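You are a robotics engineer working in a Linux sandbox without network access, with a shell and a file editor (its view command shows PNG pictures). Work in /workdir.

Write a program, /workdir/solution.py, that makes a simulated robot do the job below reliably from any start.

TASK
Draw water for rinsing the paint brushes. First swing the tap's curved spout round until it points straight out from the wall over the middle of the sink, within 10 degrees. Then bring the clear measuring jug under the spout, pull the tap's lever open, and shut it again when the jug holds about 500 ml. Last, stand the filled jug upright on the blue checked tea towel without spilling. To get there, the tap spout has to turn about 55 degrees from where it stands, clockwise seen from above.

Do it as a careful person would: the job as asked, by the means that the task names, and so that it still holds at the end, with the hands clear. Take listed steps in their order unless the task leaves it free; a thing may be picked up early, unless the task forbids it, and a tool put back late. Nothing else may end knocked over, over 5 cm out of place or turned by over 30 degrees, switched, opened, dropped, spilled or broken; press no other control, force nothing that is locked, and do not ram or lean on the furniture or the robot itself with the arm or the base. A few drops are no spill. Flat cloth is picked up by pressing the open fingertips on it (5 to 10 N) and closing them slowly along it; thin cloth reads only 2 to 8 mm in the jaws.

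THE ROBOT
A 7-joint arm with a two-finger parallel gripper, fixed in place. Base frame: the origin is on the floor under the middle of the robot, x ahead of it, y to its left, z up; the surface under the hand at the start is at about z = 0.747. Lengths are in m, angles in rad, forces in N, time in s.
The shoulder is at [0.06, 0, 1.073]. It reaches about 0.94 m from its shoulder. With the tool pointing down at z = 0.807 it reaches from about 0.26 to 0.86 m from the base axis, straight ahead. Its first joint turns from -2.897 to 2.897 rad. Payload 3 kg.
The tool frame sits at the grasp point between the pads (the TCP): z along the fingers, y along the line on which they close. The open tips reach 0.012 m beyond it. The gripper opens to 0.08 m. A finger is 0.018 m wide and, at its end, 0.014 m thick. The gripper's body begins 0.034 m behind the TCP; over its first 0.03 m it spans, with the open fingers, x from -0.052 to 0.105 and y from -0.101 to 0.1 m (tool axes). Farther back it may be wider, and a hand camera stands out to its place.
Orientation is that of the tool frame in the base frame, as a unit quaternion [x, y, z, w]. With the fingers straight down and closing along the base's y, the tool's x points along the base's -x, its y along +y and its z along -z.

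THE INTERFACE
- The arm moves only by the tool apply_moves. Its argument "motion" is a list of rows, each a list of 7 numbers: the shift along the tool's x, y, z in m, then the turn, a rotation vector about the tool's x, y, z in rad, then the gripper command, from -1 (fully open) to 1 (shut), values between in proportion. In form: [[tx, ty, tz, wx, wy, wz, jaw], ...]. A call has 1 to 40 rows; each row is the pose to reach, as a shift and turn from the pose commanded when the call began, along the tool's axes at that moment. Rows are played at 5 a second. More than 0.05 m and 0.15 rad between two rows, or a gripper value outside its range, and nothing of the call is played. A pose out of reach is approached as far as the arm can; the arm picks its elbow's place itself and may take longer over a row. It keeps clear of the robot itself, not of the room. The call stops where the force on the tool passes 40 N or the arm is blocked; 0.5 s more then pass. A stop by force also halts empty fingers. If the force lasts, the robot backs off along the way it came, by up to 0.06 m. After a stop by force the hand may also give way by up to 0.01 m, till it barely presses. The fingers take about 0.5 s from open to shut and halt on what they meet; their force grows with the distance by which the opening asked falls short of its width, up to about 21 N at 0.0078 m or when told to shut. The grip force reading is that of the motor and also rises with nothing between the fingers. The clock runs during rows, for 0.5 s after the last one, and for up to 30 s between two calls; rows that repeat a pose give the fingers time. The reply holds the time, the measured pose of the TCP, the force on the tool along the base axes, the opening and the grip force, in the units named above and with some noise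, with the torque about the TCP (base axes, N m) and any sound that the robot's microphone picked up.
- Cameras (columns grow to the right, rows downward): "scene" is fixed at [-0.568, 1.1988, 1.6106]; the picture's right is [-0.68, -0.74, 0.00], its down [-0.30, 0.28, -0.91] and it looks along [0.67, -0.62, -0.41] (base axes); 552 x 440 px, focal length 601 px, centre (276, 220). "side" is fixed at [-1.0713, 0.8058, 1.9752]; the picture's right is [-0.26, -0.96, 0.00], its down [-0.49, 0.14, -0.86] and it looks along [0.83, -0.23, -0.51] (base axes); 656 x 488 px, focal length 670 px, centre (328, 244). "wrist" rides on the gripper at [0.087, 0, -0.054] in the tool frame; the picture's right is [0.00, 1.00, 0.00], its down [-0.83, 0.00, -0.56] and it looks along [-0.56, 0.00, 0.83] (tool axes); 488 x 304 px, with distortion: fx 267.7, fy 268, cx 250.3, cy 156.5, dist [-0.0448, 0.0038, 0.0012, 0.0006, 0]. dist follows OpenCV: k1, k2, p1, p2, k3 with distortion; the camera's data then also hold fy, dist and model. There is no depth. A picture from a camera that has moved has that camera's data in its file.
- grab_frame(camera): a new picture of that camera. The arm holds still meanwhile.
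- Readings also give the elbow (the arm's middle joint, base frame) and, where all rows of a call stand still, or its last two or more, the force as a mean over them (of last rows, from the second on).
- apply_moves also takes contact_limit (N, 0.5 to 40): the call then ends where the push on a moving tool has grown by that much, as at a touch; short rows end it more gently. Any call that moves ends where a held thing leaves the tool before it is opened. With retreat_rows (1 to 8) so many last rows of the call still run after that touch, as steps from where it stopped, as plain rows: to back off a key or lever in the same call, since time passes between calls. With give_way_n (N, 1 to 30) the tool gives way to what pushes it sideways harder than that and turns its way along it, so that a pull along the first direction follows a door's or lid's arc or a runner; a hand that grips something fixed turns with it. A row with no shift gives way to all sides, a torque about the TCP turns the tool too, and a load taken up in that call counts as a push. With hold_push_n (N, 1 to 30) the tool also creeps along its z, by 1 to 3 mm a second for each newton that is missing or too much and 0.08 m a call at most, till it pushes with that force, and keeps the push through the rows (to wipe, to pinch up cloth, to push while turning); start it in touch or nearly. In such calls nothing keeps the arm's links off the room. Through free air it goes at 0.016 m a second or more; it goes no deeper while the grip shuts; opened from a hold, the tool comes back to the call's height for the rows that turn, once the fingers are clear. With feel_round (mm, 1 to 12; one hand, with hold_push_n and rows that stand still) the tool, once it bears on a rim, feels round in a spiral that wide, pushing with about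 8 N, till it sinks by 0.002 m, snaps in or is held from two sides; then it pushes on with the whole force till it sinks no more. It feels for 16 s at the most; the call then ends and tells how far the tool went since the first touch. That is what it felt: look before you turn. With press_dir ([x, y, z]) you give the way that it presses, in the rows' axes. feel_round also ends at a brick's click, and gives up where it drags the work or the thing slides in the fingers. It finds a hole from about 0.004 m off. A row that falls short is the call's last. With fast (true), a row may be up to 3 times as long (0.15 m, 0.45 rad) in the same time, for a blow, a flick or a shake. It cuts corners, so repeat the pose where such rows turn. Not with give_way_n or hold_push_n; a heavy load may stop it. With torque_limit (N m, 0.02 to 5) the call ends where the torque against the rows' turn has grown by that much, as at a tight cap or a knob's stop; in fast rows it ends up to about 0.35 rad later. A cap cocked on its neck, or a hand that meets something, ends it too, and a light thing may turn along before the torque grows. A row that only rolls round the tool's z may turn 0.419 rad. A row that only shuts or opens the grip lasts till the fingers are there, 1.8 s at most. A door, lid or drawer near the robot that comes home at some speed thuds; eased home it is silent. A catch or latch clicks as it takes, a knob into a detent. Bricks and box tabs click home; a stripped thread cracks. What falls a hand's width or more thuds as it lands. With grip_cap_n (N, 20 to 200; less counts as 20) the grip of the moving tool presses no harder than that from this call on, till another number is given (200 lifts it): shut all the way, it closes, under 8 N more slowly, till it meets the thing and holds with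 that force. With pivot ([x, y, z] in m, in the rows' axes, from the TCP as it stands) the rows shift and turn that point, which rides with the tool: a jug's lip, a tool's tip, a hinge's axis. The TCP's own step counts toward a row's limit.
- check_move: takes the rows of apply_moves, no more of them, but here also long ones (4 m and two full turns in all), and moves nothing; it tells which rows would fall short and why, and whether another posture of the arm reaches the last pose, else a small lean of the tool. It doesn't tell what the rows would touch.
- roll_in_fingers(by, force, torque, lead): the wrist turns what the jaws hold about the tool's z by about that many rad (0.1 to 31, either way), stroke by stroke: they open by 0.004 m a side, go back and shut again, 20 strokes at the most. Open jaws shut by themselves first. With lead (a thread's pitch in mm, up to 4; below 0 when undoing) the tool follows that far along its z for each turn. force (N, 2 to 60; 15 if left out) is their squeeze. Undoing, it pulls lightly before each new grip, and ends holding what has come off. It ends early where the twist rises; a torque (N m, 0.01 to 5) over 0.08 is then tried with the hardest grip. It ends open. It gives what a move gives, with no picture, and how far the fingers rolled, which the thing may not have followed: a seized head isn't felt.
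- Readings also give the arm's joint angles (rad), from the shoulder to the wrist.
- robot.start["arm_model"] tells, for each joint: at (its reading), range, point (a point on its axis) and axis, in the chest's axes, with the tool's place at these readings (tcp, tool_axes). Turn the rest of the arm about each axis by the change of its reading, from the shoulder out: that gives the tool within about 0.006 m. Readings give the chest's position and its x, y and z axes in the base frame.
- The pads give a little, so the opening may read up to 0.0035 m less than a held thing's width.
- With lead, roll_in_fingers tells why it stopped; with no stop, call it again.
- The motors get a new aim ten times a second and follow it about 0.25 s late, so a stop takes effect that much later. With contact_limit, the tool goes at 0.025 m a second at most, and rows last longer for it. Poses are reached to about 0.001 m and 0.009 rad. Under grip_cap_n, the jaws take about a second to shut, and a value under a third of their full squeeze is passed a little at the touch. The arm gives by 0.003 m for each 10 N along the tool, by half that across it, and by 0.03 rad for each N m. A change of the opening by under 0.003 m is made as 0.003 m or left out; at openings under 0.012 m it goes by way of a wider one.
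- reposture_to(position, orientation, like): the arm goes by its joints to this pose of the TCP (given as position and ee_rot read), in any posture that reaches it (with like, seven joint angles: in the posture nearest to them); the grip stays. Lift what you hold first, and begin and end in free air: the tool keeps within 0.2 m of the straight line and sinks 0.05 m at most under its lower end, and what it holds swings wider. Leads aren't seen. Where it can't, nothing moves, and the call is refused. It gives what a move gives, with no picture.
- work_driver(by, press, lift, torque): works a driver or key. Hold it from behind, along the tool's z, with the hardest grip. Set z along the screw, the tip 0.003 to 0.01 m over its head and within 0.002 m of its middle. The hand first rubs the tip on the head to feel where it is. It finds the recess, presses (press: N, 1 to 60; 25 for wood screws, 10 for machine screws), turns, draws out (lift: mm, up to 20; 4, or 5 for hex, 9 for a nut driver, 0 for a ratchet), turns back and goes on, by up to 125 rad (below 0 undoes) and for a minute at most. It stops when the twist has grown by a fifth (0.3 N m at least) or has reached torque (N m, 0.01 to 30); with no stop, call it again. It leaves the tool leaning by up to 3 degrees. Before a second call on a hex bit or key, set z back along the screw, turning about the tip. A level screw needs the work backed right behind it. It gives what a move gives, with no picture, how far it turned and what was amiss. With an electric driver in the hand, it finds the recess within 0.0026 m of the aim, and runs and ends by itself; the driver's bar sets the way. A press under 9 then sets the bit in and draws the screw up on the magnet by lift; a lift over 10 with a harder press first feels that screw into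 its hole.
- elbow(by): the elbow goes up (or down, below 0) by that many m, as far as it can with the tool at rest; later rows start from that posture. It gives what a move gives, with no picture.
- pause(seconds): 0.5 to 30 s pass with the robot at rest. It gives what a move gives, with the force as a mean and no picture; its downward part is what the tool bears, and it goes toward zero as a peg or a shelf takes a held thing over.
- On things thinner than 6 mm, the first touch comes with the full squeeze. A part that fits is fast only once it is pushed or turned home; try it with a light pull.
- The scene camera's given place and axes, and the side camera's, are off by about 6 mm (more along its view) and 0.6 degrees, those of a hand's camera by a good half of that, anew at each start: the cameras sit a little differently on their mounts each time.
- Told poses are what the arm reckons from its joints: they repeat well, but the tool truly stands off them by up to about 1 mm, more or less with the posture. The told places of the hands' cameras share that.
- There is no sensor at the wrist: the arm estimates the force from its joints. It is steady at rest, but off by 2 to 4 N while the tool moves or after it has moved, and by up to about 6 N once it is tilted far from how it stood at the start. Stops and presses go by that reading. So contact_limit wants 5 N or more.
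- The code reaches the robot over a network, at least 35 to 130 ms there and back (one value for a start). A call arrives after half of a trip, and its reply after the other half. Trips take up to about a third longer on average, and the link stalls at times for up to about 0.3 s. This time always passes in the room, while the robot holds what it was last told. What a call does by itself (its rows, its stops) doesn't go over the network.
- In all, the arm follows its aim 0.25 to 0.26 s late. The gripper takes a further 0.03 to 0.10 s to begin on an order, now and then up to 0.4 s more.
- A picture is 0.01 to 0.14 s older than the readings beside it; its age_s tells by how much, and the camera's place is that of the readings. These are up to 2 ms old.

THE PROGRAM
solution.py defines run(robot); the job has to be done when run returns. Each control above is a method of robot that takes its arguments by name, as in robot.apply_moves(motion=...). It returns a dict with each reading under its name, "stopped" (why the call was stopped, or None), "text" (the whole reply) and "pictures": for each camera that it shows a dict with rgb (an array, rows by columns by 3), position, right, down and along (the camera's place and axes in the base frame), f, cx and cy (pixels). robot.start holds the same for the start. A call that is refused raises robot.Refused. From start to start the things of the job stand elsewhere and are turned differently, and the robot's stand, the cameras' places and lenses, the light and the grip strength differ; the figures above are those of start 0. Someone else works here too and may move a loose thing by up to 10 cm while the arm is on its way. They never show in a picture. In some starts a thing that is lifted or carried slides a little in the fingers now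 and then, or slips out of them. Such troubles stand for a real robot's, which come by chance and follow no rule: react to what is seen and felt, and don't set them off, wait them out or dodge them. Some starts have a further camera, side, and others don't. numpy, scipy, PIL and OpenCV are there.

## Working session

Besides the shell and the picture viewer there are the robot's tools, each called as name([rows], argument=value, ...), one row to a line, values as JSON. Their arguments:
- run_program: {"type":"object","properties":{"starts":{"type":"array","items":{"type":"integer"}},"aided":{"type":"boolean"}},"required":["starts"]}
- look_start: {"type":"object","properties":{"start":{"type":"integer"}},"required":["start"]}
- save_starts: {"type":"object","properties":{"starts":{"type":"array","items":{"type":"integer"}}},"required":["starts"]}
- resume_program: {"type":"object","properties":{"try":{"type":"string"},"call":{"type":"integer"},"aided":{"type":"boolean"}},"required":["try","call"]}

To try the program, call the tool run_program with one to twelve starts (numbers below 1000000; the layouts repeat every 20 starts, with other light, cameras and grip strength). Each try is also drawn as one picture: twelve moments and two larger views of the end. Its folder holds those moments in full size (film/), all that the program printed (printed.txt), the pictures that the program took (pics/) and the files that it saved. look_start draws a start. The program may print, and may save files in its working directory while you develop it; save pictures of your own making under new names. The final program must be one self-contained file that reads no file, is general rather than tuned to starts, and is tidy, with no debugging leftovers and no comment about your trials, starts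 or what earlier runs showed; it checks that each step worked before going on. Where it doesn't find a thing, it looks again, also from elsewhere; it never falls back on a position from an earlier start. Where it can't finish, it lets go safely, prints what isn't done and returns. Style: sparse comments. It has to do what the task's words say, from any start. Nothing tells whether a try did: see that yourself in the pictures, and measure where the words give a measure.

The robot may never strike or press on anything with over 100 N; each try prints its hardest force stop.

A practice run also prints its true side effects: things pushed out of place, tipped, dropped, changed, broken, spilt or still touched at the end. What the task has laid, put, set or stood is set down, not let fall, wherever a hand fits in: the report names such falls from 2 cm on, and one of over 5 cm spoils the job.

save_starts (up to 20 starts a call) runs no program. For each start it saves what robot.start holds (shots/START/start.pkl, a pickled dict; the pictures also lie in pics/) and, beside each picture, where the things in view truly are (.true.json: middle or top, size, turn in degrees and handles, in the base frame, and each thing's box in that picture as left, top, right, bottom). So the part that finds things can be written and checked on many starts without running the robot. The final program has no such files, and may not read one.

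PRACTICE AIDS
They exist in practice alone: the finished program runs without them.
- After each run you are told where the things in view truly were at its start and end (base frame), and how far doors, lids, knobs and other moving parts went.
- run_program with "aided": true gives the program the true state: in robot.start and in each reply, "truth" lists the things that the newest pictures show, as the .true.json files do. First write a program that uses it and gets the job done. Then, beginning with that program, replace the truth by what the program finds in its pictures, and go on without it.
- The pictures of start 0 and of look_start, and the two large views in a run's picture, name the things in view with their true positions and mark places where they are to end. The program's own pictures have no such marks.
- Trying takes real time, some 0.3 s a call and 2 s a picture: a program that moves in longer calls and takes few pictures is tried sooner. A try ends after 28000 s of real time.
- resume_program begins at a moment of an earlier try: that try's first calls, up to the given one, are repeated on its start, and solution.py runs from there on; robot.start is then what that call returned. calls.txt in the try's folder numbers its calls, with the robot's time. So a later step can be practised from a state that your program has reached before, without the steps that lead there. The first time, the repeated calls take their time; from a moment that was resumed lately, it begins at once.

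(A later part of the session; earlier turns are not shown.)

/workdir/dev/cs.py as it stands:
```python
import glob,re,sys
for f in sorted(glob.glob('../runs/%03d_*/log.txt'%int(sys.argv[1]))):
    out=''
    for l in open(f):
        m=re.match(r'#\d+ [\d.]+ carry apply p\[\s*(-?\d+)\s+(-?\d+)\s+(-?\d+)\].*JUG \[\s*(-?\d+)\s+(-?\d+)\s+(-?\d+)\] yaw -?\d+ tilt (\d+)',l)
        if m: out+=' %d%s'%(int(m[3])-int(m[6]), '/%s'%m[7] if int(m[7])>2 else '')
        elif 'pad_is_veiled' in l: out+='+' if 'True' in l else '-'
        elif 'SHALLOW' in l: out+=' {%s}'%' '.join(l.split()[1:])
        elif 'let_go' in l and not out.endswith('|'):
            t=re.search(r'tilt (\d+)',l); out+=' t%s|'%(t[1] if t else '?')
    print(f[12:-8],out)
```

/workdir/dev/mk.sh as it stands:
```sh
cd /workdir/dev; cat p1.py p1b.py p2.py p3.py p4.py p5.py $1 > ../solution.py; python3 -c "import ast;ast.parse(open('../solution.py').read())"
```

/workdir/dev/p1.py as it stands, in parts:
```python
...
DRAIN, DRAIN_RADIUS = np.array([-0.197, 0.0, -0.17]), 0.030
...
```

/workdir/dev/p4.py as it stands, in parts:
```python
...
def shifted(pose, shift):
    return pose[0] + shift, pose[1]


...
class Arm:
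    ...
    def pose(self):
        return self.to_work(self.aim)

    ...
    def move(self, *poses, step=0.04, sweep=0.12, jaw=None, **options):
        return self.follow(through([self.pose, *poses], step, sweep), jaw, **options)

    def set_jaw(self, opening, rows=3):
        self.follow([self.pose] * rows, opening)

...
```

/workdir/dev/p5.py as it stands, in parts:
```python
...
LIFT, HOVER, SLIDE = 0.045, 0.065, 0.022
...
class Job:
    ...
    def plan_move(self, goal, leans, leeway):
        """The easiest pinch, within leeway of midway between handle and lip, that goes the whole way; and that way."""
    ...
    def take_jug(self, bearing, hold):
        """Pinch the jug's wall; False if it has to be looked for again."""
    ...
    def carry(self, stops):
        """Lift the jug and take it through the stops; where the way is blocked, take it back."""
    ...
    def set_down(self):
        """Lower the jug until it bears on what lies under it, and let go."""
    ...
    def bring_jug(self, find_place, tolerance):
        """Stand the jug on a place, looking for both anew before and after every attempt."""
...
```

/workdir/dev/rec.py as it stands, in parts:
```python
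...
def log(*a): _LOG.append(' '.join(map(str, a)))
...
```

```bash
cd /workdir/dev; python3 cs.py 038; for s in 33 39 47 202; do echo "## $s"; grep -E "carry apply|take_jug apply.*op[0-9]\." ../runs/038_start$s/log.txt | sed -E 's/ (spout|lever) -?[0-9.]+//g; s/ towel \[.*\]//; s/ q-?[0-9.]+//; s/ apply//' | cut -c1-190 | head -24; done
```

```text
start202 + 122+ 121+ 122+ 122+ 122+ 121+ t0|+ 136/7+ 135/7+ 135/7+ 135/7+ 135/7+ t0|+ 129/5+ 128/5+ 131/5+ 133/6+ 134/6+ t0|+ 134/7+ 133/6+ 133/7+ 130/5+ 132/6+ t0|+ 134/7+ 132/5+ 133/6+ 135/7+ 133/6+ t0|+ 132/6+ 131/5+ 133/6+ 133/6+ 131/5+ t0|
start33 + 119+ 119+ 119+ 119+ 119+ 119+ t0|+ 124+ 123+ 124+ 124+ 124+ t0|+ 124+ 122+ 122+ 123+ 123+ t0|+ 125/3+ 124+ 123+ 123+ 123+ t0|+ 124+ 123+ 123+ 123+ 123+ t0|+ 204/44 t0|+ 122+ 172 170 t0|+ 122+ 122+ t0|+ 122+ 122+ 122+ 122+ 122+ t0|
start39 + 127+ 128+ 128+ 128+ 127+ 128+ t0|+ 128/4+ 188 188 t0|+ 122+ 122+ t0|+ 124+ 182 182 t0|+ 174/14- t0|+ 164/5- t0|+ 122+ 120+ t0|+ 124+ 122+ 122+ 121+ 122+ t0|+ 123+ 123+ 122+ 124+ 124+ t0|+ 125/3+ 123+ 122+ 122+ 122+ t0|+ 161 161 t0|+ 149 147 t0|+ 123- t0|+ 167 168 t1|+ 121- t0|+ 123- t0|+ 118- t0|+ 161 161 t0|
start47 + 128/7+ 129/5+ 130/5+ 128/4+ 127/4+ t0|+ 122+ 123+ 124/3+ 122+ 124+ t0|+ 126/4+ 140/3- 140/3 140/3 140/3 t0|+ 123+ 123+ 122+ 122+ 123+ t0|+ 122+ 122+ 122+ 122+ 122+ t0|+ 124+ 122+ 122+ 122+ 123+ t0|
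## 33
#27 46.2 take_jug p[-97 338 118] F[3 1 2] op3.6 g29.0
#29 47.6 carry p[-97 339 163] F[ 1  2 -2] op3.4 g29.1 JUG [-46 357  44] yaw 76 tilt 0
#31 49.3 carry p[-184  339  162] F[ 3  1 -2] op3.4 g29.0 JUG [-133  358   43] yaw 76 tilt 0
#33 51.7 carry p[-314  249  163] F[ 3  1 -5] op3.4 g29.2 JUG [-260  248   44] yaw 54 tilt 0
#35 54.2 carry p[-310   90  163] F[ 0  1 -2] op3.4 g29.1 JUG [-255   88   44] yaw 54 tilt 0
#37 56.6 carry p[-297   70   18] F[ 1  1 -1] op3.4 g28.9 JUG [-242   68 -101] yaw 54 tilt 0
#39 58.4 carry p[-254    0   -7] F[ 2  1 -2] op3.4 g29.2 JUG [-199   -2 -126] yaw 54 tilt 0
#152 186.4 take_jug p[-255   -1  -52] F[ 3 -1  1] op3.4 g28.6
#154 187.8 carry p[-255   -1   -8] F[  2  -1 -10] op3.1 g28.4 JUG [-203   -1 -132] yaw 56 tilt 2
#156 189.6 carry p[-297   70   18] F[  2   1 -10] op3.4 g29.0 JUG [-245   70 -105] yaw 56 tilt 2
#158 191.9 carry p[-310   90  163] F[ 1 -1 -9] op3.4 g29.5 JUG [-257   90   39] yaw 56 tilt 2
#160 194.4 carry p[-315  250  162] F[ 0  1 -9] op3.4 g29.1 JUG [-262  250   38] yaw 56 tilt 2
#162 198.2 carry p[-383  512  166] F[  1   0 -11] op3.4 g29.4 JUG [-348  551   42] yaw 105 tilt 2
#180 225.1 take_jug p[-386  513  120] F[ 2  1 -1] op2.9 g29.1
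#182 226.4 carry p[-386  512  165] F[  0   0 -10] op3.1 g29.2 JUG [-350  550   41] yaw 105 tilt 2
#184 230.2 carry p[-315  250  163] F[  0   1 -10] op3.1 g29.3 JUG [-262  249   41] yaw 56 tilt 1
#186 232.7 carry p[-309   90  163] F[ 1  0 -9] op3.1 g29.0 JUG [-257   88   41] yaw 56 tilt 1
#188 235.1 carry p[-297   70   18] F[  2   1 -10] op3.4 g29.1 JUG [-245   68 -105] yaw 56 tilt 2
#190 237.0 carry p[-254    0   -8] F[  1   2 -10] op3.4 g29.4 JUG [-203   -2 -131] yaw 56 tilt 2
#210 268.7 take_jug p[-256   -1  -52] F[1 2 0] op2.9 g29.0
#212 270.1 carry p[-257   -1   -8] F[  1   1 -11] op3.4 g28.5 JUG [-205   -2 -133] yaw 56 tilt 3
#214 271.9 carry p[-297   70   18] F[  3  -1 -10] op3.4 g29.0 JUG [-245   68 -106] yaw 56 tilt 2
#216 274.2 carry p[-310   90  163] F[ -1   2 -11] op3.1 g29.2 JUG [-257   89   40] yaw 56 tilt 2
#218 276.8 carry p[-314  250  163] F[ 1  1 -9] op3.4 g29.1 JUG [-262  249   40] yaw 56 tilt 2
## 39
#27 42.6 take_jug p[-96 326 118] F[ 0 -2 -1] op3.0 g28.2
#29 43.8 carry p[-96 325 162] F[ 1 -1  1] op3.0 g28.5 JUG [-43 340  35] yaw 78 tilt 2
#31 45.5 carry p[-183  327  163] F[ 1 -4 -3] op2.6 g28.4 JUG [-131  341   35] yaw 77 tilt 1
#33 47.7 carry p[-315  250  163] F[ 1 -3 -2] op2.6 g28.2 JUG [-260  244   35] yaw 56 tilt 1
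#35 50.1 carry p[-309   89  163] F[ 1 -2 -2] op2.6 g28.3 JUG [-255   84   35] yaw 56 tilt 1
#37 52.4 carry p[-297   70   18] F[ 0 -2 -1] op2.6 g28.1 JUG [-242   64 -109] yaw 56 tilt 1
#39 54.0 carry p[-254    0   -7] F[-1 -2 -3] op2.6 g28.3 JUG [-199   -5 -135] yaw 56 tilt 1
#153 177.7 take_jug p[-254   -5  -52] F[ 2 -2  1] op3.0 g27.9
#155 179.1 carry p[-254   -4   -8] F[  1  -4 -12] op3.6 g28.3 JUG [-204   -4 -136] yaw 56 tilt 4
#157 180.7 carry p[-298   70   18] F[-1 -2  0] op0.0 g20.3 STOP stopped in row 5: the held thing left the tool; the commanded pose is now the measured one JUG [-287   45 -170] yaw 62 tilt 0
#158 181.8 carry p[-298   70   18] F[ 0 -3  0] op0.0 g20.4 JUG [-287   45 -170] yaw 62 tilt 0
#171 200.6 take_jug p[-300  102  -53] F[ 0 -2  0] op4.6 g28.5
#173 201.8 carry p[-300  102   -8] F[  0  -2 -10] op5.0 g28.2 JUG [-288   48 -130] yaw 62 tilt 2
#175 206.7 carry p[-254    0   -8] F[  0  -3 -11] op5.0 g28.1 JUG [-197   -1 -130] yaw 137 tilt 2
#202 250.4 take_jug p[-258    0  -52] F[ 3 -3  1] op4.6 g28.1
#204 251.7 carry p[-259    0   -8] F[ -1  -2 -12] op5.0 g28.3 JUG [-204   -1 -132] yaw 137 tilt 2
#206 252.9 carry p[-287   51   12] F[ 0 -3 -1] op0.0 g20.9 STOP stopped in row 4: the held thing left the tool; the commanded pose is now the measured one JUG [-230   13 -170] yaw 129 tilt 0
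#207 254.1 carry p[-287   51   12] F[ 0 -3 -1] op0.0 g21.3 JUG [-230   13 -170] yaw 129 tilt 0
#221 275.3 take_jug p[-290   13  -52] F[ 3 -3 -1] op3.3 g27.8
#223 276.5 carry p[-290   13   -5] F[ 2 -3 -2] op4.3 g14.9 JUG [-249    9 -179] yaw 123 tilt 14
#239 301.2 take_jug p[-290   10  -52] F[ 1 -4  0] op3.0 g28.1
#241 302.4 carry p[-291   10  -10] F[ 0 -1 -8] op3.0 g28.2 JUG [-238   10 -174] yaw 124 tilt 5
#257 326.4 take_jug p[-290   10  -52] F[ 1 -3  0] op3.0 g27.6
#259 327.8 carry p[-291   11   -8] F[ 0 -3 -9] op3.0 g27.9 JUG [-236   10 -130] yaw 124 tilt 2
## 47
#27 43.6 take_jug p[-320  346  115] F[-1 -2  0] op3.5 g27.9
#29 44.9 carry p[-320  346  160] F[2 0 0] op4.6 g33.4 JUG [-262  364   32] yaw 105 tilt 7
#31 47.1 carry p[-314  250  163] F[-1 -1 -2] op3.0 g28.1 JUG [-258  241   34] yaw 79 tilt 5
#33 49.6 carry p[-310   90  163] F[ 0  0 -2] op3.0 g27.7 JUG [-254   81   33] yaw 79 tilt 5
#35 51.8 carry p[-298   70   18] F[ 0 -2 -2] op3.0 g27.8 JUG [-241   62 -110] yaw 79 tilt 4
#37 53.5 carry p[-253    0   -8] F[-1 -1 -1] op3.0 g28.2 JUG [-198   -9 -135] yaw 79 tilt 4
#155 182.7 take_jug p[-257   -9  -52] F[-1  1  1] op3.0 g27.9
#157 184.6 carry p[-257   -9   -8] F[ -1  -1 -10] op3.2 g27.7 JUG [-204  -11 -130] yaw 79 tilt 2
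#159 186.3 carry p[-297   70   18] F[  0  -1 -10] op3.5 g27.8 JUG [-244   69 -105] yaw 79 tilt 2
#161 188.5 carry p[-310   91  163] F[  0  -1 -11] op3.5 g28.4 JUG [-257   89   39] yaw 79 tilt 3
#163 191.0 carry p[-314  251  163] F[ -2  -2 -10] op3.2 g28.2 JUG [-260  249   41] yaw 79 tilt 2
#165 194.6 carry p[-385  512  167] F[  0  -2 -10] op3.5 g28.4 JUG [-347  551   43] yaw 126 tilt 2
#183 220.3 take_jug p[-386  512  120] F[0 0 2] op3.0 g27.5
#185 221.5 carry p[-387  511  165] F[  0  -1 -10] op3.5 g27.6 JUG [-348  548   39] yaw 126 tilt 4
#187 225.0 carry p[-314  250  163] F[  1   0 -10] op3.2 g28.2 JUG [-260  249   23] yaw 79 tilt 3
#189 227.4 carry p[-309   90  185] F[  0   1 -10] op3.2 g27.7 JUG [-256   89   45] yaw 79 tilt 3
#190 229.6 carry p[-298   70   40] F[-1 -2 -9] op3.5 g28.2 JUG [-244   68 -100] yaw 79 tilt 3
#191 231.2 carry p[-255    0   15] F[-1  0 -9] op3.2 g28.0 JUG [-200   -1 -125] yaw 79 tilt 3
#212 264.8 take_jug p[-251   12  -52] F[1 0 2] op3.0 g28.1
#214 266.0 carry p[-252   12   -8] F[ -1  -1 -10] op3.0 g27.9 JUG [-201    9 -131] yaw 56 tilt 2
#216 267.5 carry p[-298   70   18] F[ 0 -1 -9] op3.2 g28.3 JUG [-246   66 -105] yaw 56 tilt 2
#218 269.7 carry p[-309   90  163] F[ 0 -2 -9] op3.2 g27.7 JUG [-257   86   41] yaw 56 tilt 1
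#220 272.2 carry p[-314  250  163] F[-1 -1 -9] op3.2 g28.3 JUG [-262  246   41] yaw 56 tilt 1
#222 275.9 carry p[-384  512  166] F[ 0 -1 -9] op3.2 g27.5 JUG [-346  549   43] yaw 104 tilt 2
## 202
#27 44.6 take_jug p[-161  334  121] F[1 1 0] op3.0 g25.2
#29 45.9 carry p[-162  334  166] F[ 0  2 -2] op3.0 g25.2 JUG [-107  352   44] yaw 148 tilt 0
#31 46.9 carry p[-183  334  163] F[ 2  0 -1] op3.0 g25.2 JUG [-129  352   42] yaw 148 tilt 0
#33 49.1 carry p[-314  250  163] F[ 1  1 -1] op3.0 g25.1 JUG [-258  244   41] yaw 124 tilt 0
#35 51.5 carry p[-309   90  163] F[ 1 -1  0] op3.0 g24.7 JUG [-252   84   41] yaw 124 tilt 0
#37 53.7 carry p[-298   70   18] F[0 0 0] op3.0 g25.3 JUG [-241   65 -104] yaw 124 tilt 0
#39 55.3 carry p[-254   -1   -7] F[2 0 0] op3.0 g24.8 JUG [-197   -6 -128] yaw 124 tilt 0
#153 177.3 take_jug p[-254   -1  -52] F[2 0 2] op2.8 g25.1
#155 178.5 carry p[-254   -2   -8] F[ 2  0 -8] op4.8 g24.9 JUG [-205   -5 -144] yaw 123 tilt 7
#157 180.2 carry p[-297   70   18] F[  2   1 -10] op4.8 g25.1 JUG [-246   66 -117] yaw 124 tilt 7
#159 182.4 carry p[-310   90  163] F[  2   1 -10] op4.8 g25.5 JUG [-260   87   28] yaw 124 tilt 7
#161 184.8 carry p[-314  250  163] F[ 4  1 -9] op4.8 g25.1 JUG [-264  246   28] yaw 124 tilt 7
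#163 188.3 carry p[-381  511  166] F[  1  -2 -10] op4.8 g24.8 JUG [-345  548   31] yaw 172 tilt 7
#181 212.5 take_jug p[-384  512  118] F[2 1 2] op4.0 g25.1
#183 213.7 carry p[-385  512  163] F[ 1  0 -9] op5.0 g25.7 JUG [-348  549   34] yaw 175 tilt 5
#185 217.1 carry p[-315  250  163] F[ 2 -1 -8] op5.0 g24.6 JUG [-262  246   35] yaw 127 tilt 5
#187 219.5 carry p[-310   90  163] F[ 1  1 -8] op4.4 g25.0 JUG [-258   87   32] yaw 124 tilt 5
#189 221.7 carry p[-297   70   17] F[ 1  0 -9] op4.8 g25.2 JUG [-245   67 -116] yaw 124 tilt 6
#191 223.3 carry p[-254    0   -8] F[ 1 -1 -8] op4.8 g25.1 JUG [-203   -4 -142] yaw 124 tilt 6
#212 253.9 take_jug p[-257   -2  -53] F[ 3 -1  1] op2.8 g24.8
#214 255.1 carry p[-257   -1   -9] F[  0   1 -10] op4.8 g25.5 JUG [-207   -3 -143] yaw 124 tilt 7
#216 256.7 carry p[-298   70   18] F[  1   1 -11] op4.8 g24.6 JUG [-247   68 -115] yaw 124 tilt 6
#218 258.9 carry p[-309   90  163] F[ 0  0 -9] op4.8 g25.0 JUG [-259   87   30] yaw 124 tilt 7
#220 261.3 carry p[-314  251  162] F[ 2  1 -9] op4.4 g25.2 JUG [-262  248   32] yaw 124 tilt 5
```

```bash
cd /workdir/dev; grep -E "carry apply|take_jug apply.*op[0-9]\.|set_down apply|veiled" ../runs/038_start39/log.txt | sed -E 's/ (spout|lever) -?[0-9.]+//g; s/ towel \[.*\]//; s/ q-?[0-9.]+//; s/ apply//; s/; the commanded pose is now the measured one//; s/      = pad_is_veiled//' | cut -c1-190 | tail -n +45 | tr '\n' '|' | sed 's/| True/+/g; s/| False/-/g' | tr '|' '\n'; echo; grep -E "carry apply|take_jug apply.*op[0-9]\.|set_down apply" ../runs/038_start33/log.txt | sed -E 's/ (spout|lever) -?[0-9.]+//g; s/ towel \[.*\]//; s/ q-?[0-9.]+//; s/ apply//; s/; the commanded pose is now the measured one//' | cut -c1-190 | tail -n 24
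```

```text
 True
#241 302.4 carry p[-291   10  -10] F[ 0 -1 -8] op3.0 g28.2 JUG [-238   10 -174] yaw 124 tilt 5-
#243 303.8 set_down p[-291   10  -11] F[-2 -2 -6] op3.0 g27.6 STOP stopped in row 4: the force on the tool changed by as much as was asked; the commanded pos JUG [-238   10 -173] yaw 124 til
#244 305.6 set_down p[-290   10  -19] F[-1 -2 -1] op2.6 g28.0 STOP stopped in row 6: the force on the tool changed by as much as was asked; the commanded pos JUG [-232   10 -170] yaw 124 til
#245 307.0 set_down p[-291   10  -19] F[-1 -1  0] op2.6 g28.4 STOP stopped in row 4: the force on the tool changed by as much as was asked; the commanded pos JUG [-232   10 -170] yaw 124 til
#257 326.4 take_jug p[-290   10  -52] F[ 1 -3  0] op3.0 g27.6+
#259 327.8 carry p[-291   11   -8] F[ 0 -3 -9] op3.0 g27.9 JUG [-236   10 -130] yaw 124 tilt 2+
#261 328.9 carry p[-254    0   -8] F[ 0 -3 -9] op3.0 g28.3 JUG [-198    0 -128] yaw 124 tilt 1+
#263 332.7 set_down p[-255    0  -52] F[-1 -4 -7] op3.0 g28.4 STOP stopped in row 16: the force on the tool changed by as much as was asked; the commanded po JUG [-198    0 -170] yaw 124 til
#307 409.8 take_jug p[-258    1  -52] F[ 1 -3  1] op3.0 g27.8+
#309 411.1 carry p[-258    1   -9] F[  0  -1 -10] op3.3 g27.8 JUG [-202    0 -133] yaw 124 tilt 2+
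#311 412.7 carry p[-298   70   17] F[  0  -4 -10] op3.3 g27.9 JUG [-242   68 -105] yaw 124 tilt 2+
#313 414.9 carry p[-310   90  162] F[  0  -4 -10] op3.3 g28.2 JUG [-254   88   40] yaw 124 tilt 2+
#315 417.4 carry p[-315  250  162] F[  1  -2 -10] op3.3 g27.5 JUG [-259  249   41] yaw 124 tilt 1+
#317 420.8 carry p[-384  511  166] F[  0  -5 -10] op3.3 g28.1 JUG [-348  552   44] yaw 172 tilt 2+
#319 424.6 set_down p[-384  510  122] F[ 1 -4 -8] op3.0 g27.9 STOP stopped in row 16: the force on the tool changed by as much as was asked; the commanded po JUG [-346  552    3] yaw 172 til
#320 426.0 set_down p[-384  511  122] F[ 1 -4 -7] op3.0 g27.7 STOP stopped in row 4: the force on the tool changed by as much as was asked; the commanded pos JUG [-346  553    3] yaw 172 til
#334 446.2 take_jug p[-386  510  121] F[ 1 -2  0] op3.0 g28.0+
#336 447.6 carry p[-386  510  165] F[ -1  -2 -11] op3.3 g27.7 JUG [-348  550   42] yaw 172 tilt 2+
#338 451.1 carry p[-315  250  163] F[ -1  -3 -11] op3.3 g28.0 JUG [-260  248   40] yaw 124 tilt 2+
#340 453.5 carry p[-309   90  163] F[  0  -1 -11] op3.3 g28.4 JUG [-254   88   41] yaw 124 tilt 1+
#342 455.8 carry p[-298   70   18] F[  2  -3 -10] op3.6 g27.8 JUG [-243   68 -106] yaw 124 tilt 2+
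#344 457.6 carry p[-254    0   -8] F[ 0 -1 -9] op3.6 g27.9 JUG [-199   -2 -132] yaw 124 tilt 2+
#346 461.4 set_down p[-254    0  -52] F[-1 -2 -8] op3.0 g28.1 STOP stopped in row 16: the force on the tool changed by as much as was asked; the commanded po JUG [-197   -2 -170] yaw 124 til
#364 487.9 take_jug p[-256   -2  -52] F[ 0 -1  3] op3.0 g27.6+
#366 489.3 carry p[-257   -1   -8] F[  0  -2 -10] op3.3 g28.3 JUG [-202   -2 -133] yaw 124 tilt 3+
#368 490.9 carry p[-298   70   18] F[  2  -3 -12] op3.3 g28.2 JUG [-243   70 -105] yaw 124 tilt 2+
#370 493.2 carry p[-310   90  163] F[  0  -3 -10] op3.3 g27.9 JUG [-255   89   41] yaw 124 tilt 2+
#372 495.6 carry p[-314  250  162] F[  0  -3 -11] op3.3 g28.5 JUG [-260  249   40] yaw 124 tilt 2+
#374 499.1 carry p[-384  511  167] F[  0  -2 -10] op3.3 g27.9 JUG [-348  552   45] yaw 172 tilt 2+
#376 502.9 set_down p[-384  511  122] F[ 0 -3 -8] op3.0 g28.0 STOP stopped in row 16: the force on the tool changed by as much as was asked; the commanded po JUG [-347  553    3] yaw 172 til
#398 536.1 take_jug p[-387  509  119] F[ 2 -1 -1] op3.0 g28.4+
#400 537.5 carry p[-387  509  164] F[-1 -3  0] op0.0 g20.1 STOP stopped in row 3: the held thing left the tool JUG [-355  541    3] yaw 169 tilt 0
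#401 538.6 carry p[-387  509  164] F[ 0 -3 -1] op0.0 g19.1 JUG [-355  541    3] yaw 170 tilt 0
#410 553.6 take_jug p[-395  498  121] F[ 1 -1  1] op3.0 g27.9+
#412 554.8 carry p[-394  498  152] F[ 0 -5 -2] op11.6 g0.1 STOP stopped in row 3: the force on the tool passed its limit at 40 N (the readings are from af JUG [-357  538    3] yaw 172 tilt 0
#413 556.0 carry p[-395  498  150] F[ 0 -5  4] op2.6 g27.9 JUG [-355  541    3] yaw 172 tilt 0
#414 557.2 set_down p[-394  498  150] F[ 1 -3  1] op2.6 g28.3 STOP stopped in row 3: the force on the tool changed by as much as was asked; the commanded pos JUG [-355  541    3] yaw 172 til
#415 558.6 set_down p[-395  498  150] F[ 1 -4  1] op2.6 g27.5 STOP stopped in row 4: the force on the tool changed by as much as was asked; the commanded pos JUG [-355  541    3] yaw 172 til
#416 560.2 set_down p[-395  497  150] F[ 0 -4  2] op2.6 g28.1 STOP stopped in row 5: the force on the tool changed by as much as was asked; the commanded pos JUG [-355  540    3] yaw 172 til
#426 576.8 take_jug p[-396  498  120] F[ 1 -2  1] op3.0 g28.0+
#428 578.1 carry p[-396  497  165] F[  0  -2 -10] op3.3 g28.5 JUG [-357  536   42] yaw 172 tilt 2-
#430 582.0 set_down p[-396  497  121] F[ 1 -2 -6] op3.0 g28.0 STOP stopped in row 16: the force on the tool changed by as much as was asked; the commanded po JUG [-357  538    4] yaw 172 til
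#440 598.0 take_jug p[-397  495  125] F[ 2 -1  0] op3.0 g28.2+
#442 599.4 carry p[-396  495  170] F[ 0 -2 -1] op0.0 g19.2 STOP stopped in row 3: the held thing left the tool JUG [-359  535    3] yaw 173 tilt 0
#443 600.5 carry p[-396  495  170] F[ 0 -2 -1] op0.0 g19.2 JUG [-359  537    2] yaw 173 tilt 1
#452 615.1 take_jug p[-399  491  118] F[ 0 -2  0] op3.0 g27.9+
#454 616.4 carry p[-399  491  163] F[  0  -3 -10] op3.3 g27.6 JUG [-362  531   42] yaw 172 tilt 2-
#456 620.2 set_down p[-399  491  119] F[ 1 -2 -7] op3.0 g27.3 STOP stopped in row 16: the force on the tool changed by as much as was asked; the commanded po JUG [-362  532    3] yaw 172 til
#466 636.5 take_jug p[-403  490  121] F[ 1 -2  2] op3.0 g28.1+
#468 637.9 carry p[-403  489  165] F[  1  -2 -10] op3.3 g27.7 JUG [-365  529   42] yaw 172 tilt 2-
#470 641.7 set_down p[-403  489  122] F[ 0 -2 -9] op3.0 g28.0 STOP stopped in row 16: the force on the tool changed by as much as was asked; the commanded po JUG [-364  530    4] yaw 172 til
#471 642.9 set_down p[-403  489  122] F[ 0 -2 -7] op3.0 g28.4 STOP stopped in row 3: the force on the tool changed by as much as was asked; the commanded pos JUG [-364  530    4] yaw 172 til
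#472 644.2 set_down p[-403  489  122] F[ 1 -4 -5] op3.0 g28.4 STOP stopped in row 4: the force on the tool changed by as much as was asked; the commanded pos JUG [-363  529    3] yaw 172 til
#482 660.7 take_jug p[-406  488  115] F[ 0 -2  0] op3.0 g28.2+
#484 662.0 carry p[-406  488  159] F[  1  -2 -11] op3.3 g27.7 JUG [-367  526   41] yaw 172 tilt 2-
#486 665.7 set_down p[-406  487  116] F[-1 -4 -7] op3.0 g28.0 STOP stopped in row 15: the force on the tool changed by as much as was asked; the commanded po JUG [-366  526    3] yaw 172 til
#496 682.2 take_jug p[-406  486  119] F[ 0 -3  0] op3.0 g27.8+
#498 683.8 carry p[-405  486  164] F[ 0 -2  0] op0.0 g21.8 STOP stopped in row 3: the held thing left the tool JUG [-374  517    3] yaw 172 tilt 0
#499 684.4 carry p[-405  486  164] F[ 0 -2  0] op0.0 g21.6 STOP stopped in row 2: the held thing left the tool JUG [-374  519    3] yaw 172 tilt 0

#237 306.6 take_jug p[-386  511  121] F[ 2  1 -1] op2.9 g29.2
#239 308.0 carry p[-385  511  165] F[  1   0 -11] op3.1 g28.8 JUG [-348  548   41] yaw 105 tilt 2
#241 311.5 carry p[-314  250  162] F[  1   1 -10] op3.4 g29.1 JUG [-262  247   39] yaw 56 tilt 2
#243 314.0 carry p[-309   91  162] F[  0   2 -12] op3.4 g28.8 JUG [-257   87   39] yaw 56 tilt 2
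#245 316.4 carry p[-298   70   18] F[  1   0 -10] op3.1 g29.1 JUG [-245   67 -105] yaw 56 tilt 2
#247 318.3 carry p[-254    0   -8] F[  0  -1 -10] op3.4 g28.9 JUG [-202   -3 -131] yaw 56 tilt 2
#249 322.2 set_down p[-254    1  -52] F[  1   0 -10] op2.9 g29.0 STOP stopped in row 16: the force on the tool changed by as much as was asked; the commanded po JUG [-200   -2 -170] yaw 56 t
#267 349.9 take_jug p[-256   -1  -52] F[1 2 4] op2.9 g28.3
#269 351.2 carry p[-257   -1   -7] F[-4  0  4] op21.4 g27.9 JUG [-254   -4 -211] yaw 64 tilt 44
#289 384.4 take_jug p[-268   -2  -52] F[-1  0  1] op2.9 g28.9
#291 386.5 carry p[-268   -2   -8] F[  1   1 -11] op3.1 g28.8 JUG [-216   -2 -130] yaw 56 tilt 2
#293 387.8 carry p[-272   13    1] F[ 1 -1 -1] op18.0 g0.1 STOP stopped in row 3: the force on the tool passed its limit at 40 N (the readings are from af JUG [-233   14 -171] yaw 56 tilt 1
#294 389.0 carry p[-272   12    0] F[0 0 0] op0.0 g23.5 JUG [-229   15 -170] yaw 57 tilt 0
#307 409.3 take_jug p[-284   17  -52] F[0 2 1] op2.9 g28.8
#309 411.1 carry p[-285   17   -7] F[  1   0 -10] op3.1 g28.9 JUG [-231   14 -129] yaw 56 tilt 1
#311 412.3 carry p[-254   -1   -7] F[  0   1 -11] op3.1 g29.3 JUG [-201   -2 -129] yaw 56 tilt 1
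#313 416.2 set_down p[-255    0  -52] F[ 2  0 -9] op2.9 g28.9 STOP stopped in row 16: the force on the tool changed by as much as was asked; the commanded po JUG [-201   -3 -170] yaw 56 tilt
#358 494.9 take_jug p[-255   -2  -53] F[2 2 1] op2.9 g28.7
#360 496.6 carry p[-255   -1   -8] F[ 1  2 -9] op3.1 g29.0 JUG [-203   -2 -130] yaw 56 tilt 1
#362 498.3 carry p[-298   70   18] F[ 0  0 -9] op3.1 g28.9 JUG [-245   70 -104] yaw 56 tilt 2
#364 500.6 carry p[-309   90  163] F[  0   1 -10] op3.1 g29.2 JUG [-257   89   41] yaw 56 tilt 1
#366 503.2 carry p[-315  249  163] F[  1   0 -12] op3.1 g29.2 JUG [-262  249   41] yaw 56 tilt 2
#368 506.7 carry p[-384  510  166] F[  0   1 -11] op3.1 g28.8 JUG [-348  549   44] yaw 104 tilt 2
#370 510.6 set_down p[-384  509  122] F[-1  1 -7] op2.9 g28.1 STOP stopped in row 16: the force on the tool changed by as much as was asked; the commanded po JUG [-347  549    4] yaw 105 til
```

```bash
cd /workdir/dev; cat > inj9.py <<'E'

# margin test: a much heavier jug, lifted again and again
WANTED_ML = 820
_J9 = Job
class Job(_J9):
    def pinched_deep(s): return True
    def check_all(s): pass
    def bring_to_towel(s):
        for _ in range(12):
            if _ == 0 or lost:
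                s.bring_jug(lambda: DRAIN, 0.015)
                plan = s.plan_move(np.array([-.35, .548, .004]), [0, 10], 48)
                if plan is None or not s.take_jug(*plan[:2]): return
                pinch = s.arm.pose
            else:
                s.arm.set_jaw(0, 5)
            s.carry(plan[2][:2] + plan[2][:1] + [shifted(pinch, LIFT * Z)])
            lost = not s.holding or norm(s.arm.pose[0] - pinch[0] - LIFT * Z) > 0.002
            if not lost:
                lost = not s.arm.move(pinch, step=0.01, contact_limit=14)
            if lost: s.set_down()
            else: s.arm.set_jaw(0.03, 4)
            log('#0 let_go tilt 0')
E
sh mk.sh "rec.py inj9.py"
```

```text
(no output)
```

run_program(starts=[200,201,203,204,207,219,213,202], aided=true)

```text
start 200: the program ran to its end; ended at 221 s after 156 calls; force stops 0; side effects: spilled 4 ml or g; picture: runs/039_start200/film.png
truly, at the start (base frame, m): tap spout middle [0.67, 0.438, 1.182], turned to 55.0 degrees (shut 0.0, open 60.0); measuring jug middle [0.344, 0.711, 0.982], turned 119.0 degrees; tea towel middle [0.021, 0.655, 0.913], its own corners [[0.22, 0.692, 0.911], [0.215, 0.694, 0.913], [0.211, 0.689, 0.914], [0.208, 0.686, 0.916]], 26% lying open
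truly, at the end (base frame, m): tap spout middle [0.601, 0.46, 1.182], turned to -0.2 degrees (shut 0.0, open 60.0); measuring jug middle [0.548, 0.435, 0.812], turned 111.0 degrees; tea towel middle [0.021, 0.655, 0.913], its own corners [[0.22, 0.692, 0.911], [0.215, 0.694, 0.913], [0.211, 0.689, 0.914], [0.208, 0.686, 0.916]], 26% lying open; tap lever middle [0.698, 0.473, 0.982], turned to -0.0 degrees (shut 0.0, open 40.0); plug middle [0.518, 0.645, 0.926], turned -45.0 degrees
truly, parts that move: tap spout turns from 0 (shut) to 60 (open) degrees: 55 at the start, -0.2 to 55 on the way, -0.2 at the end; tap lever turns from 0 (shut) to 40 (open) degrees: -0 at the start, -0 to 28 on the way, -0 at the end; spray bottle trigger turns from 0 (shut) to 20 (open) degrees: -0 at the start, -0 to -0 on the way, -0 at the end
Stopped: the arm cannot get to a place to look from. Not done: standing the jug on the towel, the last check.

start 201: the program ran to its end; ended at 384 s after 267 calls; force stops 0; side effects: none; picture: runs/039_start201/film.png
truly, at the start (base frame, m): tap spout middle [0.67, 0.438, 1.182], turned to 55.0 degrees (shut 0.0, open 60.0); measuring jug middle [0.125, 0.546, 0.982], turned 139.0 degrees; tea towel middle [0.021, 0.655, 0.913], its own corners [[0.22, 0.692, 0.911], [0.215, 0.694, 0.913], [0.211, 0.689, 0.914], [0.208, 0.686, 0.916]], 26% lying open
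truly, at the end (base frame, m): tap spout middle [0.601, 0.459, 1.182], turned to 0.3 degrees (shut 0.0, open 60.0); measuring jug middle [0.516, 0.389, 0.812], turned 101.0 degrees; tea towel middle [0.021, 0.655, 0.913], its own corners [[0.22, 0.692, 0.911], [0.215, 0.694, 0.913], [0.211, 0.689, 0.914], [0.208, 0.686, 0.916]], 26% lying open; tap lever middle [0.698, 0.473, 0.982], turned to -0.0 degrees (shut 0.0, open 40.0); plug middle [0.518, 0.645, 0.926], turned -45.0 degrees
truly, parts that move: tap spout turns from 0 (shut) to 60 (open) degrees: 55 at the start, 0.3 to 55.1 on the way, 0.3 at the end; tap lever turns from 0 (shut) to 40 (open) degrees: -0 at the start, -0 to 27 on the way, -0 at the end; spray bottle trigger turns from 0 (shut) to 20 (open) degrees: -0 at the start, -0 to -0 on the way, -0 at the end
Done: the jug stands on the towel with 829 ml, the spout is 0 degrees off straight.

start 203: the program crashed; ended at 492 s after 322 calls; force stops 0; side effects: spilled 141 ml or g; something was spilt; picture: runs/039_start203/film.png
truly, at the start (base frame, m): tap spout middle [0.634, 0.473, 1.182], turned to 55.0 degrees (shut 0.0, open 60.0); measuring jug middle [0.133, 0.537, 0.982], turned 28.0 degrees; tea towel middle [-0.014, 0.69, 0.913], its own corners [[0.184, 0.728, 0.911], [0.18, 0.73, 0.913], [0.176, 0.724, 0.914], [0.172, 0.721, 0.916]], 26% lying open
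truly, at the end (base frame, m): tap spout middle [0.566, 0.495, 1.182], turned to 0.4 degrees (shut 0.0, open 60.0); measuring jug middle [0.484, 0.426, 0.812], turned 82.0 degrees; tea towel middle [-0.014, 0.69, 0.913], its own corners [[0.184, 0.728, 0.911], [0.18, 0.73, 0.913], [0.176, 0.724, 0.914], [0.172, 0.721, 0.916]], 26% lying open; tap lever middle [0.663, 0.508, 0.982], turned to -0.0 degrees (shut 0.0, open 40.0); plug middle [0.482, 0.68, 0.926], turned -45.0 degrees
truly, parts that move: tap spout turns from 0 (shut) to 60 (open) degrees: 55 at the start, 0.4 to 55 on the way, 0.4 at the end; tap lever turns from 0 (shut) to 40 (open) degrees: -0 at the start, -0 to 27.7 on the way, -0 at the end; spray bottle trigger turns from 0 (shut) to 20 (open) degrees: -0 at the start, -0 to -0 on the way, -0 at the end
Traceback (most recent call last):
  File "solution.py", line 1295, in run
    try: _run(rec)
         ~~~~^^^^^
  File "solution.py", line 1228, in run
    verdict = "Done" if job.volume < WANTED_ML + 2 * TOLERATED_ML else "Not done as asked, too much water"
                        ^^^^^^^^^^^^^^^^^^^^^^^^^^^^^^^^^^^^^^^^^
TypeError: '<' not supported between instances of 'NoneType' and 'int'

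start 204: the program ran to its end; ended at 521 s after 347 calls; force stops 3, the hardest at 40 N; side effects: jug tipped; spilled 8 ml or g; picture: runs/039_start204/film.png
truly, at the start (base frame, m): tap spout middle [0.705, 0.403, 1.182], turned to 55.0 degrees (shut 0.0, open 60.0); measuring jug middle [0.345, 0.654, 0.982], turned 138.0 degrees; tea towel middle [0.056, 0.62, 0.913], its own corners [[0.255, 0.657, 0.911], [0.25, 0.659, 0.913], [0.247, 0.654, 0.914], [0.243, 0.65, 0.916]], 26% lying open
truly, at the end (base frame, m): tap spout middle [0.636, 0.425, 1.182], turned to -0.3 degrees (shut 0.0, open 60.0); measuring jug middle [0.59, 0.188, 0.79], turned -4.0 degrees; tea towel middle [0.056, 0.62, 0.913], its own corners [[0.255, 0.657, 0.911], [0.25, 0.659, 0.913], [0.247, 0.654, 0.914], [0.243, 0.65, 0.916]], 26% lying open
truly, parts that move: tap spout turns from 0 (shut) to 60 (open) degrees: 55 at the start, -0.3 to 55 on the way, -0.3 at the end; tap lever turns from 0 (shut) to 40 (open) degrees: -0 at the start, -0 to 28.3 on the way, -0 at the end; spray bottle trigger turns from 0 (shut) to 20 (open) degrees: -0 at the start, -0 to -0 on the way, -0 at the end
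Stopped: the jug was not found standing. Not done: standing the jug on the towel, the last check.

start 207: the program ran to its end; ended at 388 s after 268 calls; force stops 0; side effects: none; picture: runs/039_start207/film.png
truly, at the start (base frame, m): tap spout middle [0.733, -0.214, 1.182], turned to 55.0 degrees (shut 0.0, open 60.0); measuring jug middle [0.505, 0.232, 0.982], turned 107.0 degrees; tea towel middle [0.428, 0.398, 0.913], its own corners [[0.595, 0.284, 0.911], [0.593, 0.289, 0.913], [0.586, 0.288, 0.914], [0.582, 0.288, 0.916]], 26% lying open; tap lever middle [0.778, -0.209, 0.982], turned to -0.0 degrees (shut 0.0, open 40.0)
truly, at the end (base frame, m): tap spout middle [0.7, -0.15, 1.182], turned to -0.1 degrees (shut 0.0, open 60.0); measuring jug middle [0.583, -0.137, 0.812], turned 81.0 degrees; tea towel middle [0.428, 0.398, 0.913], its own corners [[0.595, 0.284, 0.911], [0.593, 0.289, 0.913], [0.586, 0.288, 0.914], [0.582, 0.288, 0.916]], 26% lying open; tap lever middle [0.778, -0.209, 0.982], turned to -0.0 degrees (shut 0.0, open 40.0); plug middle [0.772, 0.04, 0.926], turned -90.0 degrees
truly, parts that move: tap spout turns from 0 (shut) to 60 (open) degrees: 55 at the start, -0.1 to 55 on the way, -0.1 at the end; tap lever turns from 0 (shut) to 40 (open) degrees: -0 at the start, -0 to 27.4 on the way, -0 at the end; spray bottle trigger turns from 0 (shut) to 20 (open) degrees: -0 at the start, -0 to -0 on the way, -0 at the end
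Done: the jug stands on the towel with 832 ml, the spout is 0 degrees off straight.

start 219: the program ran to its end; ended at 386 s after 267 calls; force stops 0; side effects: none; picture: runs/039_start219/film.png
truly, at the start (base frame, m): tap spout middle [0.67, 0.438, 1.182], turned to 55.0 degrees (shut 0.0, open 60.0); measuring jug middle [0.372, 0.743, 0.982], turned 126.0 degrees; tea towel middle [0.021, 0.655, 0.913], its own corners [[0.22, 0.692, 0.911], [0.215, 0.694, 0.913], [0.211, 0.689, 0.914], [0.208, 0.686, 0.916]], 26% lying open
truly, at the end (base frame, m): tap spout middle [0.602, 0.459, 1.182], turned to 0.8 degrees (shut 0.0, open 60.0); measuring jug middle [0.505, 0.381, 0.812], turned 146.0 degrees; tea towel middle [0.021, 0.655, 0.913], its own corners [[0.22, 0.692, 0.911], [0.215, 0.694, 0.913], [0.211, 0.689, 0.914], [0.208, 0.686, 0.916]], 26% lying open; tap lever middle [0.698, 0.473, 0.982], turned to -0.0 degrees (shut 0.0, open 40.0); plug middle [0.518, 0.645, 0.926], turned -45.0 degrees
truly, parts that move: tap spout turns from 0 (shut) to 60 (open) degrees: 55 at the start, 0.8 to 55 on the way, 0.8 at the end; tap lever turns from 0 (shut) to 40 (open) degrees: -0 at the start, -0 to 27.4 on the way, -0 at the end; spray bottle trigger turns from 0 (shut) to 20 (open) degrees: -0 at the start, -0 to -0 on the way, -0 at the end
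Done: the jug stands on the towel with 827 ml, the spout is 0 degrees off straight.

start 213: the program ran to its end; ended at 351 s after 250 calls; force stops 0; side effects: none; picture: runs/039_start213/film.png
truly, at the start (base frame, m): tap spout middle [0.67, 0.438, 1.182], turned to 55.0 degrees (shut 0.0, open 60.0); measuring jug middle [0.363, 0.752, 0.982], turned 121.0 degrees; tea towel middle [0.021, 0.655, 0.913], its own corners [[0.22, 0.692, 0.911], [0.215, 0.694, 0.913], [0.211, 0.689, 0.914], [0.208, 0.686, 0.916]], 26% lying open
truly, at the end (base frame, m): tap spout middle [0.602, 0.459, 1.182], turned to 0.8 degrees (shut 0.0, open 60.0); measuring jug middle [0.514, 0.388, 0.812], turned 98.0 degrees; tea towel middle [0.021, 0.655, 0.913], its own corners [[0.22, 0.692, 0.911], [0.215, 0.694, 0.913], [0.211, 0.689, 0.914], [0.208, 0.686, 0.916]], 26% lying open; tap lever middle [0.698, 0.473, 0.982], turned to -0.0 degrees (shut 0.0, open 40.0); plug middle [0.518, 0.645, 0.926], turned -45.0 degrees
truly, parts that move: tap spout turns from 0 (shut) to 60 (open) degrees: 55 at the start, 0.8 to 55 on the way, 0.8 at the end; tap lever turns from 0 (shut) to 40 (open) degrees: -0 at the start, -0 to 27.3 on the way, -0 at the end; spray bottle trigger turns from 0 (shut) to 20 (open) degrees: -0 at the start, -0 to -0 on the way, -0 at the end
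Done: the jug stands on the towel with 844 ml, the spout is 0 degrees off straight.

start 202: the program ran to its end; ended at 189 s after 154 calls; force stops 1, the hardest at 40 N; side effects: jug tipped; picture: runs/039_start202/film.png
truly, at the start (base frame, m): tap spout middle [0.67, 0.438, 1.182], turned to 55.0 degrees (shut 0.0, open 60.0); measuring jug middle [0.315, 0.687, 0.982], turned -167.0 degrees; tea towel middle [0.021, 0.655, 0.913], its own corners [[0.22, 0.692, 0.911], [0.215, 0.694, 0.913], [0.211, 0.689, 0.914], [0.208, 0.686, 0.916]], 26% lying open
truly, at the end (base frame, m): tap spout middle [0.601, 0.459, 1.182], turned to 0.3 degrees (shut 0.0, open 60.0); measuring jug middle [0.325, 0.369, 0.788], turned 135.0 degrees; tea towel middle [0.021, 0.655, 0.913], its own corners [[0.22, 0.692, 0.911], [0.215, 0.694, 0.913], [0.211, 0.689, 0.914], [0.208, 0.686, 0.916]], 26% lying open; tap lever middle [0.698, 0.473, 0.982], turned to -0.0 degrees (shut 0.0, open 40.0); plug middle [0.518, 0.645, 0.926], turned -45.0 degrees
truly, parts that move: tap spout turns from 0 (shut) to 60 (open) degrees: 55 at the start, 0.3 to 55 on the way, 0.3 at the end; tap lever turns from 0 (shut) to 40 (open) degrees: -0 at the start, -0 to 28.3 on the way, -0 at the end; spray bottle trigger turns from 0 (shut) to 20 (open) degrees: -0 at the start, -0 to -0 on the way, -0 at the end
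Stopped: the arm cannot get to a place to look from. Not done: standing the jug on the towel, the last check.
```

```bash
cd /workdir/dev; python3 cs.py 039; for f in ../runs/039_*/log.txt; do echo $f $(grep -E "carry apply" $f | head -1 | grep -oE " g[0-9.]+"); done
```

```text
start200  119 123 123 122 123 123 t0| 119 118 117 118 118 t0| 120 120 118 118 118 t0| 163/10 165 165 t0|
start201  119 119 119 119 118 t0| 118 118 t0| 122 120 119 119 119 t0| 121 119 120 120 119 t0| 120 119 119 119 119 t0| 121 118 119 119 119 t0| 121 119 119 120 119 t0| 120 120 120 120 120 t0| 121 119 119 119 119 t0| 121 120 119 120 120 t0| 120 119 118 120 119 t0| 121 119 119 120 119 t0| 121 119 119 120 119 t0| 121 119 119 120 119 t0|
start202  119 119 125 125 125 125 t0| 136/7 209/41 207/40 211/51 t86|
start203  176/26 t0| 114 114 114 115 115 t0| 119 119 t0| 121 119 120 126 126 t0| 124 125 125 125 125 t0| 119 118 329/115 314 t0| 119 118 t0| 119 119 118 119 119 t0| 118 119 119 119 119 t0| 119 118 119 118 118 t0| 154/12 129 129 129 128 t0| 118 118 119 119 119 t0| 118 118 118 119 118 t0| 119 119 119 119 118 t0| 119 119 118 119 119 t0| 118 118 119 119 118 t0|
start204  131/3 132/4 137/6 138/6 138/7 t0| 142/11 141/11 141/11 151/13 152/13 151/12 t0| 145/12 144/12 145/12 148/12 148/12 t0| 145/13 145/12 206 202 t0| 154/12 152/12 t0| 150/11 157/12 155/11 157/11 156/11 t0| 150/10 188 188 t0| 137/8 135/7 t0| 137/8 194/82 227/86 t86|
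start207  119 119 118 118 118 t0| 118 119 t0| 126/4 126/3 126/3 126/4 126/3 t0| 124/3 123 123 124/3 124/3 t0| 126/4 125/3 125/3 125/3 125/3 t0| 124/3 124/3 123 124/3 124/3 t0| 126/4 124/3 123 124/3 124/3 t0| 123 123 124/3 125/3 125/3 t0| 124/3 124/3 124/3 124/3 124/3 t0| 125/4 124/3 123 125/3 124/3 t0| 125/4 124/3 124/3 126/4 125/3 t0| 125/4 124/3 124/3 126/3 125/3 t0| 125/3 124/3 125/3 125/3 125/3 t0| 124/3 123/3 123/3 124/3 124/3 t0|
start213  119 119 119 119 120 119 t0| 124 121 121 122 121 t0| 124 122 123 123 122 t0| 123 122 121 121 122 t0| 124 122 121 121 121 t0| 121 121 122 122 122 t0| 123 120 122 122 122 t0| 124 122 121 122 121 t0| 122 120 121 120 121 t0| 123 122 122 122 121 t0| 124 121 121 122 121 t0| 123 121 122 122 122 t0| 123 121 122 121 121 t0|
start219  119 119 118 118 119 119 t0| 117 118 t0| 119 118 119 119 118 t0| 120 118 118 118 118 t0| 120 119 119 119 120 t0| 121 120 119 119 119 t0| 121 119 120 119 119 t0| 120 118 118 118 118 t0| 120 118 118 118 118 t0| 119 119 118 119 118 t0| 120 118 118 119 118 t0| 121 120 118 118 118 t0| 120 120 118 118 119 t0| 120 118 118 118 118 t0|
../runs/039_start200/log.txt g44.2
../runs/039_start201/log.txt g36.1
../runs/039_start202/log.txt g25.1
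../runs/039_start203/log.txt g2.1
../runs/039_start204/log.txt g22.0
../runs/039_start207/log.txt g27.8
../runs/039_start213/log.txt g41.2
../runs/039_start219/log.txt g37.9
```

```bash
cd /workdir/dev; cat > tl.sh <<'E'
sed -E 's/ (spout|lever) -?[0-9.]+//g; s/ towel \[.*\]//; s/ q-?[0-9.]+//; s/ apply//; s/; the commanded pos.*(JUG|$)/ \1/; s/stopped in row/r/; s/the force on the tool changed by as much as was asked/touch/; s/the force on the tool passed its limit at//; s/\(the readings are from af//; s/ +/ /g' | cut -c1-170
E
for s in 200 202; do echo "## $s"; tail -n 12 ../runs/039_start$s/log.txt | sh tl.sh; done; grep -E "carry apply" ../runs/039_start203/log.txt | sh tl.sh | sed -n '1p;19,23p;44,46p'
```

```text
## 200
#148 206.3 bring_to_towel p[-254 -1 -52] F[-1 -1 -9] op2.8 g44.2
#149 208.0 bring_to_towel p[-253 -2 -52] F[-2 -1 0] op29.8 g0.1
#0 let_go tilt 0
#150 209.8 bring_to_towel p[-254 -2 -52] F[-3 -1 0] op2.8 g43.6
#151 211.1 carry p[-256 -1 -8] F[ -4 -1 -13] op5.6 g37.7 JUG [-211 -1 -171] yaw 57 tilt 10
#152 211.8 carry p[-256 3 -5] F[ 0 -1 0] op0.0 g34.4 STOP r 1: the held thing left the tool 
#153 213.0 carry p[-256 3 -5] F[-1 -1 0] op0.0 g34.3 JUG [-140 4 -170] yaw 66 tilt 0
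#154 214.6 let_go p[-256 2 50] F[-1 0 -1] op0.0 g34.2 JUG [-140 4 -170] yaw 66 tilt 0
#155 215.9 let_go p[-256 2 50] F[-1 0 -1] op80.0 g0.0 JUG [-140 4 -170] yaw 66 tilt 0
#0 let_go tilt 0
#156 221.2 give_up p[-256 2 50] F[-1 0 -1] op80.0 g0.0
FRAME ERR [1.1 1.3 1.5] 0.23
## 202
#145 173.3 carry p[-279 41 11] F[3 0 3] op17.6 g0.3 STOP r 5: 40 N JUG [-276 39 -198] yaw 117 tilt 41
#146 174.9 carry p[-280 41 10] F[2 0 5] op10.0 g24.2 JUG [-278 38 -197] yaw 117 tilt 40
#147 176.0 carry p[-250 -4 5] F[ 5 -6 29] op11.2 g24.8 JUG [-262 14 -206] yaw 117 tilt 51
#148 177.4 set_down p[-250 -5 6] F[ 1 -3 5] op10.8 g24.4 STOP r 4: touch 
#149 178.9 set_down p[-249 -6 6] F[ 1 -3 2] op10.8 g25.0 STOP r 5: touch 
#150 180.5 set_down p[-249 -6 6] F[ 2 -2 2] op10.6 g24.8 STOP r 5: touch 
#151 182.0 let_go p[-250 -5 6] F[2 0 1] op44.6 g0.0 JUG [-337 113 -219] yaw 90 tilt 86
#152 183.4 let_go p[-250 -5 61] F[4 2 0] op44.6 g0.0 JUG [-337 113 -219] yaw 90 tilt 86
#153 184.3 let_go p[-250 -5 61] F[3 2 0] op79.6 g0.1 JUG [-337 113 -219] yaw 90 tilt 86
#0 let_go tilt 0
#154 189.5 give_up p[-250 -5 61] F[3 2 0] op79.6 g0.1
FRAME ERR [-1.6 1.2 1.4] -0.04
#28 47.8 carry p[-405 313 159] F[ 4 0 -4] op12.2 g2.1 JUG [-383 332 -17] yaw -20 tilt 26
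#208 288.9 carry p[-256 -2 -8] F[ 1 0 -10] op2.9 g43.9 JUG [-203 0 -127] yaw -56 tilt 1
#209 290.6 carry p[-297 70 18] F[ 2 0 -9] op2.9 g44.1 JUG [-244 72 -100] yaw -56 tilt 0
#210 292.6 carry p[-308 87 144] F[ 1 -1 -1] op0.0 g29.9 STOP r 7: the held thing left the tool 
#211 293.8 carry p[-308 87 144] F[ 1 -1 -1] op0.0 g30.5 JUG [-293 -30 -170] yaw 32 tilt 0 TXT heard: thud
#223 313.8 carry p[-319 22 -8] F[ 0 -1 -3] op4.2 g44.0 JUG [-293 -27 -127] yaw 34 tilt 1
#267 394.2 carry p[-252 10 -8] F[ 2 1 -3] op4.2 g43.9 JUG [-199 -1 -136] yaw 36 tilt 2
#284 421.2 carry p[-251 10 -8] F[ 0 1 -2] op4.2 g44.2 JUG [-199 0 -126] yaw 37 tilt 0
#285 422.8 carry p[-297 70 18] F[ 2 0 -1] op4.2 g44.2 JUG [-243 69 -100] yaw 47 tilt 0
```

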